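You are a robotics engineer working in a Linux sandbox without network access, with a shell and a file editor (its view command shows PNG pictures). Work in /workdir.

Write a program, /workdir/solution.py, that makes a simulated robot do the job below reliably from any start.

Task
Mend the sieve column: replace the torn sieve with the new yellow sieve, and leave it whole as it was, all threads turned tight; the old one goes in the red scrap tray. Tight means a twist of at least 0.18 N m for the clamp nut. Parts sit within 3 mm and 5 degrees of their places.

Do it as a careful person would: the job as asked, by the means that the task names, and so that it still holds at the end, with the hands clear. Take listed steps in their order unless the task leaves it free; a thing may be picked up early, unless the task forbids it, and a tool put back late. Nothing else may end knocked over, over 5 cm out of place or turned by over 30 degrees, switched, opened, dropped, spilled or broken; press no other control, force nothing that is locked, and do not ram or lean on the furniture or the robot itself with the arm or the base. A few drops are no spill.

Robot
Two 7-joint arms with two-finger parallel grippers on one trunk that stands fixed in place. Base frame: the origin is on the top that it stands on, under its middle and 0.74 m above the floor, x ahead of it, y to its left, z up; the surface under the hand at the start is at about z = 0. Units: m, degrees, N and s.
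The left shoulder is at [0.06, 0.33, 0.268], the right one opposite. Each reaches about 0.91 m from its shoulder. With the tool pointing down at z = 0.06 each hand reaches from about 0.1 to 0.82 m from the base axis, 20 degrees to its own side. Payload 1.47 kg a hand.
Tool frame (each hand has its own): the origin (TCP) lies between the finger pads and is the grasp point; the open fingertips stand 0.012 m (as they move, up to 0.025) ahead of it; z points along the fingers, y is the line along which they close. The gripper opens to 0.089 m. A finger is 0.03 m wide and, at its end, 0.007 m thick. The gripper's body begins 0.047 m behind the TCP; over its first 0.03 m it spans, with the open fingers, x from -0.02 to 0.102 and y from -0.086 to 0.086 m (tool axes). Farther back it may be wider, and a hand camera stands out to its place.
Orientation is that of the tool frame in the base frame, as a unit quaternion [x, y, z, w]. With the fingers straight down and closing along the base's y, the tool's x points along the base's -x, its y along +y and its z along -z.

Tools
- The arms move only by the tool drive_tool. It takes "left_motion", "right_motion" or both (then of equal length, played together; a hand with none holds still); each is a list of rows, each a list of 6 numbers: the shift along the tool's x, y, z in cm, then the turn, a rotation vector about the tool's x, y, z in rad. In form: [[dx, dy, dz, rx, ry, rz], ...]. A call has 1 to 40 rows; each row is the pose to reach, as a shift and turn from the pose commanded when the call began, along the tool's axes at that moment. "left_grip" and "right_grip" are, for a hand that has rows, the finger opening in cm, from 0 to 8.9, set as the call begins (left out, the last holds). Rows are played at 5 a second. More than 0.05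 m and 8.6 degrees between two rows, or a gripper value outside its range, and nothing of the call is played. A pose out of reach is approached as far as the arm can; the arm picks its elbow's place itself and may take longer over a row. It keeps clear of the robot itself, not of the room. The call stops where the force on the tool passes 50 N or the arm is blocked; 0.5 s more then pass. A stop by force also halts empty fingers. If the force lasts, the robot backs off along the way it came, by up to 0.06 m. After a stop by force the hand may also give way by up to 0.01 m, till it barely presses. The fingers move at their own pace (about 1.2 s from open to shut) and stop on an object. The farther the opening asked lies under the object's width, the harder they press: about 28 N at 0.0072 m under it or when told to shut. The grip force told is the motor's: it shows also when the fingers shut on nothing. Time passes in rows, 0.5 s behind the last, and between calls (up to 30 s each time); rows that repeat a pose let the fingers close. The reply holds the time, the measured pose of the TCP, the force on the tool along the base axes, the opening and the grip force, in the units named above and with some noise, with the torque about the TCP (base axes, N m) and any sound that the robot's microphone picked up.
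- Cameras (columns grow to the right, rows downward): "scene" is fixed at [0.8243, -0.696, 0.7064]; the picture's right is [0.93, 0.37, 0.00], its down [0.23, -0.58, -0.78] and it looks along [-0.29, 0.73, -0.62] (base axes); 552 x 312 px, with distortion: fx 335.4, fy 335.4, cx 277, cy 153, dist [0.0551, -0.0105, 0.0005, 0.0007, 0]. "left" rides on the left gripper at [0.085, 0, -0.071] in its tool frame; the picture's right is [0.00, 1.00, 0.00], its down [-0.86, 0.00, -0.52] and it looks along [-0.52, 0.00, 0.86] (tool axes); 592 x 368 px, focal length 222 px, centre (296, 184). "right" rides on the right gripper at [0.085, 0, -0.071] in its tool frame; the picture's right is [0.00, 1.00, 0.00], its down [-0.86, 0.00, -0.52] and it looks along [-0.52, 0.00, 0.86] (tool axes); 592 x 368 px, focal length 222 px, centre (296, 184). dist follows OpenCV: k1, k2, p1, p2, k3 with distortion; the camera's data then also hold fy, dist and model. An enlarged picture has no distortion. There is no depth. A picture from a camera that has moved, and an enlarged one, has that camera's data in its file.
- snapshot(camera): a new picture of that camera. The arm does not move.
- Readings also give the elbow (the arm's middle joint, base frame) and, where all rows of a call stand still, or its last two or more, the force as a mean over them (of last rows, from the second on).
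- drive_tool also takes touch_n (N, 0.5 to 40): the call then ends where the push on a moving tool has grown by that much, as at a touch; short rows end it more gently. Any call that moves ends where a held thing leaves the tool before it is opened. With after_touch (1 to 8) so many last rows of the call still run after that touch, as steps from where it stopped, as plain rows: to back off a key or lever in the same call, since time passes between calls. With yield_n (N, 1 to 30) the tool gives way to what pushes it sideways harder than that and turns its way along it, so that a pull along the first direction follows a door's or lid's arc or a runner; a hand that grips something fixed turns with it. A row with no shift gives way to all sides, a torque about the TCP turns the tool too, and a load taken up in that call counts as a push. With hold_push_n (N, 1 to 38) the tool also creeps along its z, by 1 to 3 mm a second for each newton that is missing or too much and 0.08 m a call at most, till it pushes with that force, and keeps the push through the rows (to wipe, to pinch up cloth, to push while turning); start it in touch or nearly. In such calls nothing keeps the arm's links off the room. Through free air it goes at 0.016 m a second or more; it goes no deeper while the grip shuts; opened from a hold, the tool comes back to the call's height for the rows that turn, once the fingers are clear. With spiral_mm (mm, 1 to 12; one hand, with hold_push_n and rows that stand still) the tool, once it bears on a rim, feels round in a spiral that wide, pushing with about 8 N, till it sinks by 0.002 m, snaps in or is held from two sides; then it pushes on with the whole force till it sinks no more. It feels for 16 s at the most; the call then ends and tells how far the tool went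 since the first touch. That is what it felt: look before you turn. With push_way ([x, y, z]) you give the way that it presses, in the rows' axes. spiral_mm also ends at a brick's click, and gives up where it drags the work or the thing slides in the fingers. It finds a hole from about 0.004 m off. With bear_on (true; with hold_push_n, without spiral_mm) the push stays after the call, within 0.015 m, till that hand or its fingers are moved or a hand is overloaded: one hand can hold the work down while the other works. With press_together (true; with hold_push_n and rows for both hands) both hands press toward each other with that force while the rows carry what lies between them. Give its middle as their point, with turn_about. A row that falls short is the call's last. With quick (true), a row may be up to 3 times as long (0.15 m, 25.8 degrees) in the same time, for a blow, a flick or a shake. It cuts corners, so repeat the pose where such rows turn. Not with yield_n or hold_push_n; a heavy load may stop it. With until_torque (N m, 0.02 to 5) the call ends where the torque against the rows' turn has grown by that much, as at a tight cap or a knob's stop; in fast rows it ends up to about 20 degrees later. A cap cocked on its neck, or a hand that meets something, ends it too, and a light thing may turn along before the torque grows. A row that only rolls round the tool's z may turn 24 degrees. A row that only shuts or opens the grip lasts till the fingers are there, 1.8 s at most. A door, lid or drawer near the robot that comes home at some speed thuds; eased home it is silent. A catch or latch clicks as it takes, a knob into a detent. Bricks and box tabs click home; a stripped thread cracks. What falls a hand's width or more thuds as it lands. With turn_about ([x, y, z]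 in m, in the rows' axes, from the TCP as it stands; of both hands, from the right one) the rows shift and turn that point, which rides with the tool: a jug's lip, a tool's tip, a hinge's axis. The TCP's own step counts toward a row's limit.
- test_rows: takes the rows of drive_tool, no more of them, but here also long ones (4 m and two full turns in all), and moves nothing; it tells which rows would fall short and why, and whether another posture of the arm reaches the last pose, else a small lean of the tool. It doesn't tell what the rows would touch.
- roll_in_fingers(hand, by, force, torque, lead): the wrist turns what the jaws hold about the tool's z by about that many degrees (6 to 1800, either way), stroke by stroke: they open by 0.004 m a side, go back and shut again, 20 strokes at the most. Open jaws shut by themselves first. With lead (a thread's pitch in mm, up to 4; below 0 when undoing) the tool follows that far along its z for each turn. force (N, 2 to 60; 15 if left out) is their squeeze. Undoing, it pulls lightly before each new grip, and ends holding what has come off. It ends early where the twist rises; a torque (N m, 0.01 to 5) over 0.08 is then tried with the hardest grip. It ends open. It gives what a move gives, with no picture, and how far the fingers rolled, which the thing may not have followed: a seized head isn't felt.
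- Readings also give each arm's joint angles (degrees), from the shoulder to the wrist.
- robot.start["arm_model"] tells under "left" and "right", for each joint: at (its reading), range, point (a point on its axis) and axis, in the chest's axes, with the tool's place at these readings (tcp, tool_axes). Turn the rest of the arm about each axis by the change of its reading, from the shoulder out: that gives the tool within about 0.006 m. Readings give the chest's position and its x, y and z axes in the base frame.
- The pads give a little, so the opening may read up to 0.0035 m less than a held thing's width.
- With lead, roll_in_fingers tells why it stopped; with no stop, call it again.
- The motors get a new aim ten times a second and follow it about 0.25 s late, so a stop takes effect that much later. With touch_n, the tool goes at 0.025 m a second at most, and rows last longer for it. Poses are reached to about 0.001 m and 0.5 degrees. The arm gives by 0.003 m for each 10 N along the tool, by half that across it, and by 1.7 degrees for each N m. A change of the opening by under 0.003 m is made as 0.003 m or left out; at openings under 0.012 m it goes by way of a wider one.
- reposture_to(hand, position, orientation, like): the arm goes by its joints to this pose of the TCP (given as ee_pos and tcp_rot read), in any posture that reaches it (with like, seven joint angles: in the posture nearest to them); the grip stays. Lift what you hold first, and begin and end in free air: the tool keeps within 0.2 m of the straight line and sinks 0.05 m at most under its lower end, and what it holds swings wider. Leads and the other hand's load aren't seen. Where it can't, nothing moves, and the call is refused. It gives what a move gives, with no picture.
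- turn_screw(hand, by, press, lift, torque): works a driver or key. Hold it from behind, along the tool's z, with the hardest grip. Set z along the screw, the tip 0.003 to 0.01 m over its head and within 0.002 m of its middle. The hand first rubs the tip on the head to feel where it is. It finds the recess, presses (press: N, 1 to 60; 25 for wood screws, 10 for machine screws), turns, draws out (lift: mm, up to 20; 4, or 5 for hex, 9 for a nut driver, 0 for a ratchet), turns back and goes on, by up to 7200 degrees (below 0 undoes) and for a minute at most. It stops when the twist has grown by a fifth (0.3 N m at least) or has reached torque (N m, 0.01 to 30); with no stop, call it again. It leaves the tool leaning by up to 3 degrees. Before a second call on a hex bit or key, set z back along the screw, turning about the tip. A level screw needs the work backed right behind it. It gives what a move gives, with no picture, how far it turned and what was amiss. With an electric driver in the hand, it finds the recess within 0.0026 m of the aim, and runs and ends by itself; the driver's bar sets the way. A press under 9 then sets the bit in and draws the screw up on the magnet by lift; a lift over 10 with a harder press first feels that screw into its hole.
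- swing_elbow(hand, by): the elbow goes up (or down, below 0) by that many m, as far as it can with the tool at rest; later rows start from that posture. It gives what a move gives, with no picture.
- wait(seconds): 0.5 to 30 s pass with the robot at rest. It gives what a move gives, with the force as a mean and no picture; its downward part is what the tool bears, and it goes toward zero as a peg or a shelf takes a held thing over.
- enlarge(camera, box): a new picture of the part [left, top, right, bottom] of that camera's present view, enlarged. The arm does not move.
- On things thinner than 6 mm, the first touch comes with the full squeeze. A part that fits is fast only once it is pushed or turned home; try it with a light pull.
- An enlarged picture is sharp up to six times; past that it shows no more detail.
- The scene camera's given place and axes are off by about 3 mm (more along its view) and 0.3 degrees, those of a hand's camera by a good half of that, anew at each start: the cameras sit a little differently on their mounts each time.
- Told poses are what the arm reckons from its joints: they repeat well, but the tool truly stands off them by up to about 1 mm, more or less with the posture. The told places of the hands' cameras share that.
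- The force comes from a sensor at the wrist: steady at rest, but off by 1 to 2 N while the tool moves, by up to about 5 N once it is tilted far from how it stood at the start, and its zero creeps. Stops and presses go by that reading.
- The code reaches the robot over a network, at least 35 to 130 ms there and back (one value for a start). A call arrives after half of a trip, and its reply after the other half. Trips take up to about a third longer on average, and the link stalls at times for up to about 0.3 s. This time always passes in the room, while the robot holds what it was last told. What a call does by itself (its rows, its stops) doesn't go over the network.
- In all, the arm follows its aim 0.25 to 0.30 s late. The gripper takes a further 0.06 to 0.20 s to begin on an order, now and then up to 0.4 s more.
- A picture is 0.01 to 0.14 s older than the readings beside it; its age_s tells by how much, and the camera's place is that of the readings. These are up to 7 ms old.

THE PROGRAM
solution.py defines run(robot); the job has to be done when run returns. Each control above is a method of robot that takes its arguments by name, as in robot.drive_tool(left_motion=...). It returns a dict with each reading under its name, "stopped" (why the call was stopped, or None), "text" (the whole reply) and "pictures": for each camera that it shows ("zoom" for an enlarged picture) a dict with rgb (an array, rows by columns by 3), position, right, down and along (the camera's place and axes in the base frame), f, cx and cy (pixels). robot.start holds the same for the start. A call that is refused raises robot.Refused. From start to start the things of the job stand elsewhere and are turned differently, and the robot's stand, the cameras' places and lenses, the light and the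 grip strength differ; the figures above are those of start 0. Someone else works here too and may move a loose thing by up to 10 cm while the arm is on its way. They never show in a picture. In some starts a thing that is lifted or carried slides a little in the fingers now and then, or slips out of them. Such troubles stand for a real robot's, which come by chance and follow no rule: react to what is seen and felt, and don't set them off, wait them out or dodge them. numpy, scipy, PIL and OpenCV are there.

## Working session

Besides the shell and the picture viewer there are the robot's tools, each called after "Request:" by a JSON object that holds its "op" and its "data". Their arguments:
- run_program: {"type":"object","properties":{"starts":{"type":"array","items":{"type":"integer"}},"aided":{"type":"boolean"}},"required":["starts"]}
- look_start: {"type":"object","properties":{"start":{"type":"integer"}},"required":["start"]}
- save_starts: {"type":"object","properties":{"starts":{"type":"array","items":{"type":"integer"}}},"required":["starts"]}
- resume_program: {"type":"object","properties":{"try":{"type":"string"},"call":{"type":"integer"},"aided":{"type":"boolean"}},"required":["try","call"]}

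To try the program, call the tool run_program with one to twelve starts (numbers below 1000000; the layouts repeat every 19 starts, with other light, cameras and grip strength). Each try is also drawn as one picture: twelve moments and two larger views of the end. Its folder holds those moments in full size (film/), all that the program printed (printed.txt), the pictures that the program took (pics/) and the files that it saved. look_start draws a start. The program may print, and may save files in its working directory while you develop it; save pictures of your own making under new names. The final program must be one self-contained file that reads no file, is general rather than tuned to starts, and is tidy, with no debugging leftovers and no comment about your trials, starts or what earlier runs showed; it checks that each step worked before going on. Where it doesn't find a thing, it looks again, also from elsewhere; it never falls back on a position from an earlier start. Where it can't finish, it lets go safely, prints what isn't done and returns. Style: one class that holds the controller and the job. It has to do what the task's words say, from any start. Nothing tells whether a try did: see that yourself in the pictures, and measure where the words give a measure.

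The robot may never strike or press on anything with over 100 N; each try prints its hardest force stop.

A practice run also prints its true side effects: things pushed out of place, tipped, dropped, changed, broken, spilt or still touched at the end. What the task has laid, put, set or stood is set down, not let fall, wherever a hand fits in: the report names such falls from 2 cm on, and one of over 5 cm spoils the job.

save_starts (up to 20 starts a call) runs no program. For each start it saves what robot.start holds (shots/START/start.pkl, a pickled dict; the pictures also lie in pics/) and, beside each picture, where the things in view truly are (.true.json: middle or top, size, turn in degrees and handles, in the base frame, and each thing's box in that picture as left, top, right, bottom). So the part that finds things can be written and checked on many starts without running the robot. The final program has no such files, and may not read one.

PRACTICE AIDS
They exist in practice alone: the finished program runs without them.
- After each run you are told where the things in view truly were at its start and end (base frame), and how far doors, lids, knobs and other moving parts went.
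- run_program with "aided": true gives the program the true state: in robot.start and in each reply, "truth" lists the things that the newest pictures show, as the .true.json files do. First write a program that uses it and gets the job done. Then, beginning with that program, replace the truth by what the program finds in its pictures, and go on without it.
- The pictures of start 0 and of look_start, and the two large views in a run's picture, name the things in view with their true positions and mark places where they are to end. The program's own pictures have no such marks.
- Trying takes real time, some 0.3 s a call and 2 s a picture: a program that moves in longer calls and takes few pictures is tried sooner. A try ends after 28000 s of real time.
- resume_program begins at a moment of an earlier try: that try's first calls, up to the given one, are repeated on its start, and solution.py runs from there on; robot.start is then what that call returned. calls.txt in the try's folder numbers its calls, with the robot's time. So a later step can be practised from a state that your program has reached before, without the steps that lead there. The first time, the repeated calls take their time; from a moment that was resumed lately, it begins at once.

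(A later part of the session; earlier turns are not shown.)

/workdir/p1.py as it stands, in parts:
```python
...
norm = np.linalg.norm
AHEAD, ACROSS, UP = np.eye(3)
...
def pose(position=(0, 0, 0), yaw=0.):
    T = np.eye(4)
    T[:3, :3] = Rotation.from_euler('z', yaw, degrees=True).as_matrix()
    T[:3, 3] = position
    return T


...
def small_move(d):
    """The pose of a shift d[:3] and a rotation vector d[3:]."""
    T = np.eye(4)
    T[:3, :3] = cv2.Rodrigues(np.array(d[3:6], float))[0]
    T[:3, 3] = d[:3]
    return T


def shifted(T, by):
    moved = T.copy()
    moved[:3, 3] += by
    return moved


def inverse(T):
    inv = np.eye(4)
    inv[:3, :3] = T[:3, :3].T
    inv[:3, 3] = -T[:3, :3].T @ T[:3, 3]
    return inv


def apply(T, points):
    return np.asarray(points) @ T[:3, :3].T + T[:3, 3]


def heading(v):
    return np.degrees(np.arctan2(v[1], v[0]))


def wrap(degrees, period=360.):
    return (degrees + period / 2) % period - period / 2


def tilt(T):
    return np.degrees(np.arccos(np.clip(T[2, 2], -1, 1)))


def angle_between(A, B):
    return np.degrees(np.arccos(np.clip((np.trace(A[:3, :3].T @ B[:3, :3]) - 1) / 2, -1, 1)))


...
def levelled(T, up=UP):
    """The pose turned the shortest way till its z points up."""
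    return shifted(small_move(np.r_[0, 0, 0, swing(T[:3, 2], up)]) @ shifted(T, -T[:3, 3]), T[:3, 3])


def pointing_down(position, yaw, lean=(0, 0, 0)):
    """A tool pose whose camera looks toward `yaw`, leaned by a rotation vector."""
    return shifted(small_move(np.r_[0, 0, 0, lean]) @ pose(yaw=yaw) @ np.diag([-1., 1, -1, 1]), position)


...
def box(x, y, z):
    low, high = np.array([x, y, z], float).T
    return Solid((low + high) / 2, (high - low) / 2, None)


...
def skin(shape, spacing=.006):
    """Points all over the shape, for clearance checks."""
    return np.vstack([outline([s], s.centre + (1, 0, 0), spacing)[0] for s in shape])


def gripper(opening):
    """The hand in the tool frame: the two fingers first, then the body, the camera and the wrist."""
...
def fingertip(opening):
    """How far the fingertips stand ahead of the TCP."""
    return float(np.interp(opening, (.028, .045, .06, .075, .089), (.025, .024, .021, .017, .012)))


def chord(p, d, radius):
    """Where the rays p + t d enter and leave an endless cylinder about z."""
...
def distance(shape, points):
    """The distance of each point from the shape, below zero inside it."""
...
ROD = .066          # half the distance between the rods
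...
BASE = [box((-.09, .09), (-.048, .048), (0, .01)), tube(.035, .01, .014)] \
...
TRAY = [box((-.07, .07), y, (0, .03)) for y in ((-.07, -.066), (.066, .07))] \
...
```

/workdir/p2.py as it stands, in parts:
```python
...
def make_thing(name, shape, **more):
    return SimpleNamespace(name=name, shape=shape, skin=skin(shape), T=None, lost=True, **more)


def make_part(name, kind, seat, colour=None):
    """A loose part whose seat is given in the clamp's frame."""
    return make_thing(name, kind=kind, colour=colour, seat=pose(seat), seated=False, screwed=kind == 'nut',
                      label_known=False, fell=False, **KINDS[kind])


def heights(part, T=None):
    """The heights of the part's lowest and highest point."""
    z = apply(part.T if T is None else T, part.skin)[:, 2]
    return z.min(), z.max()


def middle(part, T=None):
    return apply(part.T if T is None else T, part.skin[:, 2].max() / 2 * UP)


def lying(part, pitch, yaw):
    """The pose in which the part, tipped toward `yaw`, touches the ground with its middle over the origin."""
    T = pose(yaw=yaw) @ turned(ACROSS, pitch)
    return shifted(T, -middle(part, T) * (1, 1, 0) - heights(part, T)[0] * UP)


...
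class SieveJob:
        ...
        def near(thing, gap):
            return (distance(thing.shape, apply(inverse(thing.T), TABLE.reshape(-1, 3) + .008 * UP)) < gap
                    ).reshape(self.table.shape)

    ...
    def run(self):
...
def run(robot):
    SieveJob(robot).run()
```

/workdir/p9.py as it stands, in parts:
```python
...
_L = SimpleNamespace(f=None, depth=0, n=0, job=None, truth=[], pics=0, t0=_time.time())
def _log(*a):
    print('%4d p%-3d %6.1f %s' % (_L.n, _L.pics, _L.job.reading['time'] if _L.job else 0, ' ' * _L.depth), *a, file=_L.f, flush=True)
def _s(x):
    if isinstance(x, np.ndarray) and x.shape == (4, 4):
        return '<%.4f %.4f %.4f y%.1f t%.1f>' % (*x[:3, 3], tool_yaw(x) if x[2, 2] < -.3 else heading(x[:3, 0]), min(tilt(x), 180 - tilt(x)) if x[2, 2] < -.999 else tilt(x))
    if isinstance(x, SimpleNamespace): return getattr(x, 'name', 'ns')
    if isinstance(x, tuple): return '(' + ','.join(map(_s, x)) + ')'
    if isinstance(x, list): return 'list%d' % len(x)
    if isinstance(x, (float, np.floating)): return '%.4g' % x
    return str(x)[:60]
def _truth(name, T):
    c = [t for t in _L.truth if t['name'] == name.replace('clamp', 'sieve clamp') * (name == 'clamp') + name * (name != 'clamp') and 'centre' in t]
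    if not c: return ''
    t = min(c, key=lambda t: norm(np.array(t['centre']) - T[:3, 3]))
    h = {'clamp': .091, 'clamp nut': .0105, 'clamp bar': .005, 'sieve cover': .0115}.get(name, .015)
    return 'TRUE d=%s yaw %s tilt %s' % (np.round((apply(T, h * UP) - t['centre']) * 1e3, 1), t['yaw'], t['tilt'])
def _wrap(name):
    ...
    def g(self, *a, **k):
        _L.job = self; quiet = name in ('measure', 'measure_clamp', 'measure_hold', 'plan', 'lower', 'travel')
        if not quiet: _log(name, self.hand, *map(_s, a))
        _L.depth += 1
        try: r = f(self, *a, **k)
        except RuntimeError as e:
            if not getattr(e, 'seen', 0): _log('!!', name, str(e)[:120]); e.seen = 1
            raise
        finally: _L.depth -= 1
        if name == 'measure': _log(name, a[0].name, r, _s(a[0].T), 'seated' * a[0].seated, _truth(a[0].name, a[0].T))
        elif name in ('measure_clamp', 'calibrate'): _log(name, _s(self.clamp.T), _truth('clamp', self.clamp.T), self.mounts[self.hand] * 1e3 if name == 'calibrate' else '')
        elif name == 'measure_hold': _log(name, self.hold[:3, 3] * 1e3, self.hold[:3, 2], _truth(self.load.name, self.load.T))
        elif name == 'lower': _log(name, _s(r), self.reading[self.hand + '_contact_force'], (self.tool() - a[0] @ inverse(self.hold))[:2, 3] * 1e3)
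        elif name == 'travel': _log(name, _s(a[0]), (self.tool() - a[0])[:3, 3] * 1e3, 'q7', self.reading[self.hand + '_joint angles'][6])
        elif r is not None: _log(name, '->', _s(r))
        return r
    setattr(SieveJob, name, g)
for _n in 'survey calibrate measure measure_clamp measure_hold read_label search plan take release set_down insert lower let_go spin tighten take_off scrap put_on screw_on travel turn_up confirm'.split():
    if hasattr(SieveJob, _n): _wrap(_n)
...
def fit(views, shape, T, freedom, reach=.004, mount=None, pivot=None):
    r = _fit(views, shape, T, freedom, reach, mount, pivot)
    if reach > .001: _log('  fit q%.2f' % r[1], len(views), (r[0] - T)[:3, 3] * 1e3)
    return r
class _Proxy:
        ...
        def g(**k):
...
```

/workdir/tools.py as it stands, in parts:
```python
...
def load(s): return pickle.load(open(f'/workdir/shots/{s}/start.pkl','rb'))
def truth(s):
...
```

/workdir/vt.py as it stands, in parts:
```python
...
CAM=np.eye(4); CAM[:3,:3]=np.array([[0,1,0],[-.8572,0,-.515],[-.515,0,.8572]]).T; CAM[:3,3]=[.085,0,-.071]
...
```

```bash
cd /workdir && nproc && free -g | head -2 && cat > mock.py <<'E'
"""dev only: crude kinematic stand-in for the robot.  python mock.py layout seed pdrop [skip]"""
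import os; os.environ['OMP_NUM_THREADS']=os.environ['OPENBLAS_NUM_THREADS']='1'
import sys, numpy as np, cv2, tools, importlib
cv2.setNumThreads(1)
from p1 import *
from vt import CAM
import solution as S
from scipy.spatial.transform import Rotation as R
lay,seed,pd=int(sys.argv[1]),int(sys.argv[2]),float(sys.argv[3]); rng=np.random.default_rng(seed)
tr=tools.truth(lay); st=tools.load(lay)
C=pose([*tr['sieve clamp']['centre'][:2],0],tr['sieve clamp']['yaw'])
def ob(name,kind,T,col,shape=None):
    p=S.make_part(name,kind,(0,0,0)) if kind else S.make_thing(name,shape); p.T=T; p.col=np.array(col,float); p.k=kind; p.thread=None; return p
K=(55,55,58); Y=(215,190,30)
O=[ob('clamp nut','nut',C@pose((x,0,.169)),K) for x in(-ROD,ROD)]
for n in O: n.thread=0.
O+=[ob('clamp bar','bar',C@pose((0,0,.159)),(150,155,165)),ob('sieve cover','cover',C@pose((0,0,.135)),K),ob('red sieve','sieve',C@pose((0,0,.11)),(190,50,40)),
    ob('torn sieve','sieve',C@pose((0,0,.086)),Y),ob('yellow sieve','sieve',pose([*tr['yellow sieve']['centre'][:2],.006],rng.uniform(0,360)),Y)]
t=tr.get('red scrap tray_top') or tr['red scrap tray']; TR=pose([*(t.get('top') or t['centre'])[:2],0],t['yaw'])
B=pose([*(np.array(tr['yellow sieve']['centre'][:2])+(-.038,.036)),0],90)
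FIX=[(BASE[:2],C,(100,110,125)),([BASE[2]],C,(225,225,225)),([BASE[3]],C,(40,90,180)),([BASE[4]],C,(40,140,80)),(BASE[5:],C,(140,140,135)),
     (TRAY+[box((-.066,.066),(-.066,.066),(0,.004))],TR,(180,45,45)),([box((-.07,.07),(-.12,.12),(0,.006))],B,(175,185,200)),
     ([box((.15,.25),(-.2,.2),(0,.26))],np.eye(4),(90,70,120))]
class Refused(Exception): pass
class Robot:
    Refused=Refused
    def __init__(s):
        s.T={h:pointing_down(st[h+'_ee_pos'],0) for h in S.SIDES}; s.op={h:.089 for h in S.SIDES}; s.held={h:None for h in S.SIDES}; s.t=0; s.dropin=None
        s.m={h:small_move(rng.normal(size=6)*([.001]*3+[.003]*3)) for h in S.SIDES}
        s.start=s.read(); s.start['pictures']={c:s.pic(c) for c in('scene','left','right')}
    def read(s,stop=None,text=''):
        r={'time':s.t,'stopped':stop,'text':text}
        for h in S.SIDES:
            r.update({h+'_ee_pos':s.T[h][:3,3].round(4).tolist(),h+'_tcp_rot':R.from_matrix(s.T[h][:3,:3]).as_quat().tolist(),h+'_opening':s.op[h],h+'_contact_force':[0,0,0],h+'_joint angles':[0]*6+[-140],h+'_elbow':[0,0,.5]})
        r['truth']=[dict(name=o.name,centre=S.middle(o),yaw=round(heading(o.T[:3,0])),tilt=round(tilt(o.T))) for o in O]+[dict(name='sieve clamp',centre=apply(C,.091*UP),yaw=heading(C[:3,0]),tilt=0)]
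        return r
    def pic(s,cam,bx=None):
        if cam=='scene':
            p={k:st['pictures']['scene'][k] for k in('position','right','down','along','f','cx','cy')}; W,H=552,312
            T=np.eye(4); T[:3,:3]=np.array([p['right'],p['down'],p['along']]).T; T[:3,3]=p['position']
        else:
            W,H=592,368; T=s.T[cam]@CAM; p=dict(position=T[:3,3],right=T[:3,0],down=T[:3,1],along=T[:3,2],f=221.8,cx=296.,cy=184.); T=T@s.m[cam]
        if bx is not None:
            k=W/(bx[2]-bx[0]); p.update(f=p['f']*k,cx=(p['cx']-bx[0])*k,cy=(p['cy']-bx[1])*k)
        u,v=np.meshgrid(np.arange(W)+.5,np.arange(H)+.5); D=np.stack([(u-p['cx'])/p['f'],(v-p['cy'])/p['f'],u*0+1],-1)@T[:3,:3].T
        e=T[:3,3]; dep=np.where(D[...,2]<-1e-3,-e[2]/np.minimum(D[...,2],-1e-3),9.); g=e+D*dep[...,None]
        im=np.where(((g[...,0]<.69)&(g[...,0]>-.2)&(abs(g[...,1])<.75)&(dep<9))[...,None],np.array([205.,198,170]),np.array([110.,105,100]))
        for sh,P,col,o in [(*f,None) for f in FIX]+[(o.shape,o.T,o.col,o) for o in O]+[(gripper(s.op[h])[:7 if h==cam else None],s.T[h],(30,30,30),None) for h in S.SIDES]:
            for so in sh:
                if so.half[2]==0: continue
                c=apply(inverse(T)@P,so.centre+so.half*np.array(list(product((-1,1),repeat=3))))
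                if c[:,2].max()<.005: continue
                px=c[:,:2]/np.maximum(c[:,2:],.005)*p['f']+(p['cx'],p['cy']); a=np.clip(px.min(0)-1,0,(W,H)).astype(int); b=np.clip(px.max(0)+2,0,(W,H)).astype(int)
                if (b<=a).any(): continue
                sl=np.s_[a[1]:b[1],a[0]:b[0]]; d=D[sl].reshape(-1,3)@P[:3,:3]; d[abs(d)<1e-9]=1e-9; q=np.tile(apply(inverse(P),e)-so.centre,(len(d),1))
                t0,t1=(-so.half-q)/d,(so.half-q)/d; lo=np.minimum(t0,t1); near,far=lo.max(1),np.maximum(t0,t1).min(1); f=np.array([.72,.55,1])[lo.argmax(1)]
                if so.bore is not None:
                    en,le=chord(q,d,so.half[0]); f=np.where(en>=near,.72,f); near=np.maximum(near,en); far=np.minimum(far,le)
                if so.bore:
                    en,le=chord(q,d,so.bore); i=(en<=near)&(le>=near); near=np.where(i,le,near); f=np.where(i,.55,f)
                cc=f[:,None]*np.array(col); h=q+d*near[:,None]+so.centre; r=np.hypot(h[:,0],h[:,1])
                sv=(o is not None and o.k=='sieve'); 
                if sv and so.bore is None or sv and so.bore==0: cc[:]=120
                z=h[:,2] if sv else (h[:,2]-.014)%.024 if P is C and so.half[0]==.03 else None
                if z is not None: cc[(r>.0299)&(z>.0105)&(z<.0235)&(abs(wrap(np.degrees(np.arctan2(h[:,1],h[:,0]))+90))<29)]=190
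                if o is not None and o.k=='nut': cc[r<.0042]=10
                if o is not None and o.k=='bar': cc[np.hypot(abs(h[:,0])-ROD,h[:,1])<.0056]=70
                hit=((near<far)&(near>0)).reshape(dep[sl].shape)&(near.reshape(dep[sl].shape)<dep[sl])
                dep[sl][hit]=near.reshape(hit.shape)[hit]; im[sl][hit]=cc.reshape(*hit.shape,3)[hit]
        p['rgb']=cv2.GaussianBlur(im.astype(np.uint8),(0,0),.7); return p
    def snapshot(s,camera): return {**s.read(),'pictures':{camera:s.pic(camera)}}
    def enlarge(s,camera,box): return {**s.read(),'pictures':{'zoom':s.pic(camera,box)}}
    def wait(s,seconds): s.t+=seconds; return s.read()
    def test_rows(s,**k):
        assert len(list(k.values())[0])<=40
        return s.read(text='every row is in reach' if rng.random()<.7 else 'short')
    def roll_in_fingers(s,hand,**k):
        s.op[hand]=.0356; n=min(O[:2],key=lambda n:norm((n.T-s.T[hand])[:3,3])); return s.read(text='rose to the torque' if n.thread is not None and n.thread<.0006 else 'no')
    def floor(s,o,T):
        l=apply(inverse(C),S.middle(o,T)); z=S.heights(o,T)[0]
        if o.k=='nut' and np.hypot(abs(l[0])-ROD,l[1])<.003 and z>.15: return .177
        if o.k!='nut' and np.hypot(*l[:2])<.003 and z>.07: return {'bar':.159,'cover':.135}.get(o.k,.11 if o.name[0]=='r' else .086)
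        return .004 if abs(apply(inverse(TR),T[:3,3])[:2]).max()<.07 else .006 if (abs(apply(inverse(B),T[:3,3])[:2])<(.07,.12)).all() else 0
    def land(s,o,pitch,xy,yaw):
        T=shifted(S.lying(o,pitch,yaw),[*xy,0])@pose(yaw=0 if o.k=='bar' else rng.uniform(0,360)); o.T=shifted(T,s.floor(o,T)*UP)
    def drive_tool(s,touch_n=None,until_torque=None,**k):
        h='left' if 'left_motion' in k else 'right'; rows=np.array(k[h+'_motion']); assert 1<=len(rows)<=40
        T0=prev=s.T[h]; g=k.get(h+'_grip'); s.t+=.5
        if g is not None:
            assert 0<=g<=8.9001,g; g/=100
            if s.held[h] and g>s.op[h]:
                o=s.held[h][0]; s.held[h]=None; fall=S.heights(o)[0]-s.floor(o,o.T)
                if o.thread is None:
                    if fall>.006: print('FALL',o.name,fall)
                    t=tilt(o.T)
                    if t<3: o.T=shifted(levelled(o.T),-fall*UP)
                    else: s.land(o,0 if t<{'nut':25,'sieve':70,'cover':70}.get(o.k,90) else min(o.lies[1:],key=lambda p:abs(p-t)),S.middle(o)[:2]+rng.normal(size=2)*.006,heading(o.T[:3,2]))
                    if o.k=='nut' and s.floor(o,o.T)>.17: o.thread=.0084; o.T=shifted(o.T,.0004*UP)
            if not s.held[h]:
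                for o in O:
                    L=apply(inverse(T0)@o.T,o.skin); i=(abs(L[:,0])<.015)&(L[:,2]<fingertip(o.width))&(L[:,2]>-.02)&(abs(L[:,1])<s.op[h]/2)
                    if i.sum()>2 and g<np.ptp(L[i,1]) and (not s.held[h] or o.T[2,3]>s.held[h][0].T[2,3]): s.held[h]=(o,inverse(T0)@o.T,o.width if abs(np.ptp(L[i,1])-o.width)<.003 else np.ptp(L[i,1]))
                s.op[h]=s.held[h][2] if s.held[h] else g
                s.dropin=rng.uniform(.01,.3) if s.held[h] and rng.random()<pd else None
        for r in rows:
            T=T0@small_move(np.r_[r[:3]/100,r[3:]]); d=inverse(prev)@T; a=angle_between(prev,T); s.t+=.2
            assert norm(d[:3,3])<=.05 and (a<=8.6 or a<=24 and tilt(d)<.01),(norm(d[:3,3]),a)
            if s.held[h]:
                o,H,_=s.held[h]; N=T@H
                if o.thread is not None:
                    th=o.thread-heading(d[:3,0])/360*.00125
                    if th<0 and a>1:
                        if until_torque: return s.read('the torque grew')
                    th=np.clip(th,0,.0084); o.T=shifted(o.T,(th-o.thread)*UP); o.thread=th
                    if a<1 and T[2,3]>prev[2,3]+.0005:
                        if th<.0083: return s.read("touch on the row's line")
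                        o.thread=None
                else:
                    over=s.floor(o,N)-S.heights(o,N)[0]
                    if over>.0008 and T[2,3]<prev[2,3]:
                        if not touch_n: print('CRASH',o.name,over)
                        s.T[h]=shifted(T,over*UP); o.T=s.T[h]@H; return s.read("touch on the row's line")
                    o.T=N
                    if s.dropin is not None:
                        s.dropin-=norm(d[:3,3])
                        if s.dropin<0:
                            for _ in range(99):
                                xy=N[:2,3]+rng.normal(size=2)*.07
                                if .38<xy[0]<.66 and distance(BASE,apply(inverse(C),[[*xy,0]]))[0]>(.08 if o.k=='bar' else .03) and distance(TRAY,apply(inverse(TR),[[*xy,.01]]))[0]>(.08 if o.k=='bar' else .035) and all(norm(x.T[:2,3]-xy)>.06+.06*('bar' in(o.k,x.k)) for x in O if x is not o): break
                            s.land(o,rng.choice(o.lies),xy,rng.uniform(0,360)); s.held[h]=None; s.op[h]=0; s.T[h]=T; S._log('DROP',o.name,S._s(o.T),round(tilt(o.T)))
                            return s.read('the held thing left the tool')
            if touch_n and apply(T,skin(gripper(s.op[h])[:2]))[:,2].min()<0: s.T[h]=prev; return s.read("touch on the row's line")
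            s.T[h]=prev=T
        return s.read()
os.makedirs(f'mk/{lay}_{seed}',exist_ok=True); os.chdir(f'mk/{lay}_{seed}'); rb=Robot(); S.run(rb)
print(lay,seed,'t',round(rb.t),[(o.name[:7],np.round(apply(inverse(TR if o.name[0]=='t' else C),o.T[:3,3])*1e3).astype(int).tolist()) for o in O])
E
python - <<'E'
s=open('/workdir/p9.py').read()
s=s.replace("'measure_hold', 'plan', 'lower', 'travel')","'measure_hold', 'plan', 'lower', 'travel', 'recognise', 'suspects', 'plan_turn', 'can_follow')")
s=s.replace("turn_up confirm'","turn confirm recognise suspects plan_turn can_follow set_aside'")
s=s.replace("""        elif r is not None""","""        elif name == 'suspects':
            c = [t['centre'] for t in _L.truth if t['name'] == a[0].name and 'centre' in t]
            _log(name, len(r), [round(1e3 * min([norm(middle(a[0], T) - x) for x in c] + [9])) for T in r[:8]], np.round(c, 3).tolist())
        elif name == 'recognise': _log(name, _s(r), _truth(a[0].name, r[0]))
        elif r is not None""")
s=s.replace("'q7', self.reading[self.hand + '_joint angles'][6])","'q7', self.reading[self.hand + '_joint angles'][6], 'elb %.2f' % self.reading[self.hand + '_elbow'][2])")
s=s.replace("_log(name, self.hold[:3, 3] * 1e3","_log(name, r, self.hold[:3, 3] * 1e3")
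s=s.replace("if reach > .001: _log('  fit q%.2f'","if reach > .001 and freedom[3] < .2 and freedom[4] < .15: _log('  fit q%.2f'")
open('/workdir/p9.py','w').write(s)
E
cat p1.py p2.py p9.py > solution.py; time timeout 500 python mock.py 1 0 0; tail -5 mk/1_0/log.txt | cut -c1-200; grep '!!' mk/1_0/log.txt | head
```

```text
2
               total        used        free      shared  buff/cache   available
Mem:               3           0           3           0           0           3
Stopped: the hand has no room to take the clamp nut. Not done: screw on the clamp nut, screw on the clamp nut, check on the torn sieve
1 0 t 484 [('clamp n', [-69, -13, 0]), ('clamp n', [162, 9, 0]), ('clamp b', [0, 0, 159]), ('sieve c', [0, 0, 135]), ('red sie', [0, 0, 110]), ('torn si', [0, 0, 4]), ('yellow ', [0, 0, 86])]
 423 p198  480.6      !! plan_turn the hand has no room to take the clamp nut
 423 p198  480.6  let_go left
 423 p198  480.6  let_go left
 424 p198  483.7  travel <0.3300 0.4200 0.3400 y-141.6 t0.0> [0. 0. 0.] q7 -140 elb 0.50
 424 p198  483.7  END real 143 cpu 143
 399 p186  469.8      !! plan_turn the hand has no room to take the clamp nut
 401 p187  470.7      !! plan_turn the hand has no room to take the clamp nut
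 403 p188  471.6      !! plan_turn the hand has no room to take the clamp nut
 405 p189  472.5      !! plan_turn the hand has no room to take the clamp nut
 407 p190  473.4      !! plan_turn the hand has no room to take the clamp nut
 409 p191  474.3      !! plan_turn the hand has no room to take the clamp nut
 411 p192  475.2      !! plan_turn the hand has no room to take the clamp nut
 413 p193  476.1      !! plan_turn the hand has no room to take the clamp nut
 415 p194  477.0      !! plan_turn the hand has no room to take the clamp nut
 417 p195  477.9      !! plan_turn the hand has no room to take the clamp nut
real	2m23.540s
user	2m22.314s
sys	0m0.899s
```

```bash
cd /workdir && grep -n "clamp nut" mk/1_0/log.txt | grep -v '!!' | cut -c1-170 | head -30; sed -n '/screw_on/,$p' mk/1_0/log.txt | head -30 | cut -c1-170
```

```text
10:  13 p5     19.6  take_off left clamp nut
20:  26 p15    28.7   measure clamp nut True <0.5846 0.0544 0.1687 y137.6 t2.9> seated TRUE d=[ 0.2  0.2 -0.3] yaw 138 tilt 0
21:  26 p15    28.7   spin left clamp nut -7.255
30:  65 p24   111.1  take_off left clamp nut
34:  68 p27   111.1   measure clamp nut True <0.5845 0.0532 0.1771 y137.7 t2.8> seated TRUE d=[ 0.1 -0.2 -0.3] yaw 138 tilt 0
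36:  68 p27   111.1   take left clamp nut <0.5837 0.0543 0.2051 y-72.4 t177.2> 0.0276
39:  70 p28   112.2    measure clamp nut True <0.5844 0.0528 0.1771 y137.8 t4.4>  TRUE d=[ 0.1 -0.3 -0.3] yaw 138 tilt 0
49:  81 p30   127.7  take_off left clamp nut
51:  82 p31   127.7   measure clamp nut True <0.6181 -0.0350 -0.0002 y105.0 t3.1>  TRUE d=[-0.  -0.3 -0.2] yaw 36 tilt 0
53:  82 p31   127.7  take_off left clamp nut
58:  87 p35   130.8   measure clamp nut True <0.4860 0.1413 0.1686 y137.7 t2.9> seated TRUE d=[-0.  -0.3 -0.4] yaw 138 tilt 0
59:  87 p35   130.8   spin left clamp nut -7.316
68: 126 p44   218.6  take_off left clamp nut
72: 130 p48   218.6   measure clamp nut True <0.4864 0.1414 0.1775 y137.7 t4.5>  TRUE d=[ 0.  -0.1  0.1] yaw 138 tilt 0
74: 130 p48   218.6   take left clamp nut <0.4853 0.1433 0.2054 y-102.4 t175.5> 0.0276
77: 132 p49   220.5    measure clamp nut True <0.4858 0.1411 0.1771 y137.8 t4.3>  TRUE d=[-0.  -0.3 -0.3] yaw 138 tilt 0
87: 143 p51   236.0  take_off left clamp nut
89: 144 p52   236.0   measure clamp nut True <0.4079 0.1990 -0.0003 y135.0 t2.7>  TRUE d=[-0.1 -0.2 -0.3] yaw -124 tilt 0
354: 360 p167  430.1  screw_on left clamp nut
355: 360 p167  430.1   put_on left clamp nut
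358: 362 p168  432.6    measure clamp nut True <0.6182 -0.0342 -0.0001 y105.0 t0.0>  TRUE d=[-0.   0.  -0.1] yaw 36 tilt 0
360: 362 p168  432.6    take left clamp nut <0.6182 -0.0342 0.0279 y122.7 t0.0> 0.0276
363: 364 p169  434.1     measure clamp nut True <0.6178 -0.0335 -0.0003 y105.0 t2.9>  TRUE d=[-0.1  0.2 -0.3] yaw 36 tilt 0
376: 379 p174  449.9  screw_on left clamp nut
386: 383 p178  449.9   measure clamp nut False <0.5840 0.0539 0.1773 y122.7 t0.0> seated TRUE d=[-10.7  -8.  177.3] yaw 63 tilt 0
387: 383 p178  449.9   search left clamp nut
392: 391 p182  463.2    confirm left clamp nut <0.5960 0.0640 0.0250 y-0.0 t0.0>
406: 397 p185  468.5   measure clamp nut True <0.5951 0.0619 0.0010 y-89.8 t0.0>  TRUE d=[0.4 0.  1. ] yaw 63 tilt 0
408: 397 p185  468.5  screw_on left clamp nut
409: 397 p185  468.5   put_on left clamp nut
 360 p167  430.1  screw_on left clamp nut
 360 p167  430.1   put_on left clamp nut
 361 p167  432.6    travel <0.6182 -0.0345 0.0615 y122.8 t0.0> [ 0.0092 -0.0419 -0.0521] q7 -140 elb 0.50
 362 p168  432.6       fit q0.79 1 [0.0864 0.9043 0.0608]
 362 p168  432.6    measure clamp nut True <0.6182 -0.0342 -0.0001 y105.0 t0.0>  TRUE d=[-0.   0.  -0.1] yaw 36 tilt 0
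 362 p168  432.6    plan -> (<0.6182 -0.0342 0.0279 y122.7 t0.0>,<0.5838 0.0536 0.1690 y122.7 t0.0>)
 362 p168  432.6    take left clamp nut <0.6182 -0.0342 0.0279 y122.7 t0.0> 0.0276
 363 p168  434.1     travel <0.6182 -0.0342 0.0729 y122.7 t0.0> [-0.0016 -0.0494  0.0185] q7 -140 elb 0.50
 364 p169  434.1        fit q0.81 1 [-0.3944  0.6312 -0.1348]
 364 p169  434.1     measure clamp nut True <0.6178 -0.0335 -0.0003 y105.0 t2.9>  TRUE d=[-0.1  0.2 -0.3] yaw 36 tilt 0
 369 p170  440.5        fit q0.74 1 [-0.0239  0.0764 -0.2445]
 369 p170  440.5     measure_hold True [-0.0409 -0.021  28.2349] [ 0.0122  0.0001 -0.9999] TRUE d=[-0.1  0.2 -0.5] yaw 36 tilt 0
 369 p170  440.5    insert left <0.5838 0.0536 0.1690 y122.7 t0.0>
 370 p170  444.0     travel <0.5835 0.0537 0.2262 y140.4 t0.7> [-0.0331 -0.05   -0.0333] q7 -140 elb 0.50
 371 p171  444.0        fit q0.75 1 [ 0.2189 -0.2357  0.3283]
 371 p171  444.0     measure_hold True [ 0.282   0.0209 27.9106] [ 0.0115  0.0001 -0.9999] TRUE d=[ 0.1 -0.2 -0.2] yaw 53 tilt 4
 374 p174  444.0        fit q0.72 3 [0.2378 0.3199 0.    ]
 374 p174  444.0     measure_clamp <0.5352 0.0983 0.0000 y137.7 t0.0> TRUE d=[0.2 0.3 0. ] yaw 138.0 tilt 0 
 377 p174  447.3     lower 0.0002945 [0, 0, 0] [ 0.0223 -0.0017]
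 377 p174  447.3     release left
 379 p174  449.9   put_on -> False
 379 p174  449.9  screw_on -> False
 379 p174  449.9  screw_on left clamp nut
 382 p177  449.9      fit q0.74 3 [-0.0052 -0.0048  0.    ]
 382 p177  449.9   measure_clamp <0.5352 0.0983 0.0000 y137.7 t0.0> TRUE d=[0.2 0.3 0. ] yaw 138.0 tilt 0 
 383 p178  449.9      fit q0.31 1 [-3.6581 -0.006  -2.8038]
 383 p178  449.9      fit q0.34 1 [-3.2776 -0.3381 -3.7862]
 383 p178  449.9      fit q0.34 1 [-0.9438 -4.8888  3.2092]
 383 p178  449.9      fit q0.27 1 [ 4.1345 -1.9861  4.8772]
 383 p178  449.9      fit q0.26 1 [ 2.6982  0.7984 -0.0802]
```

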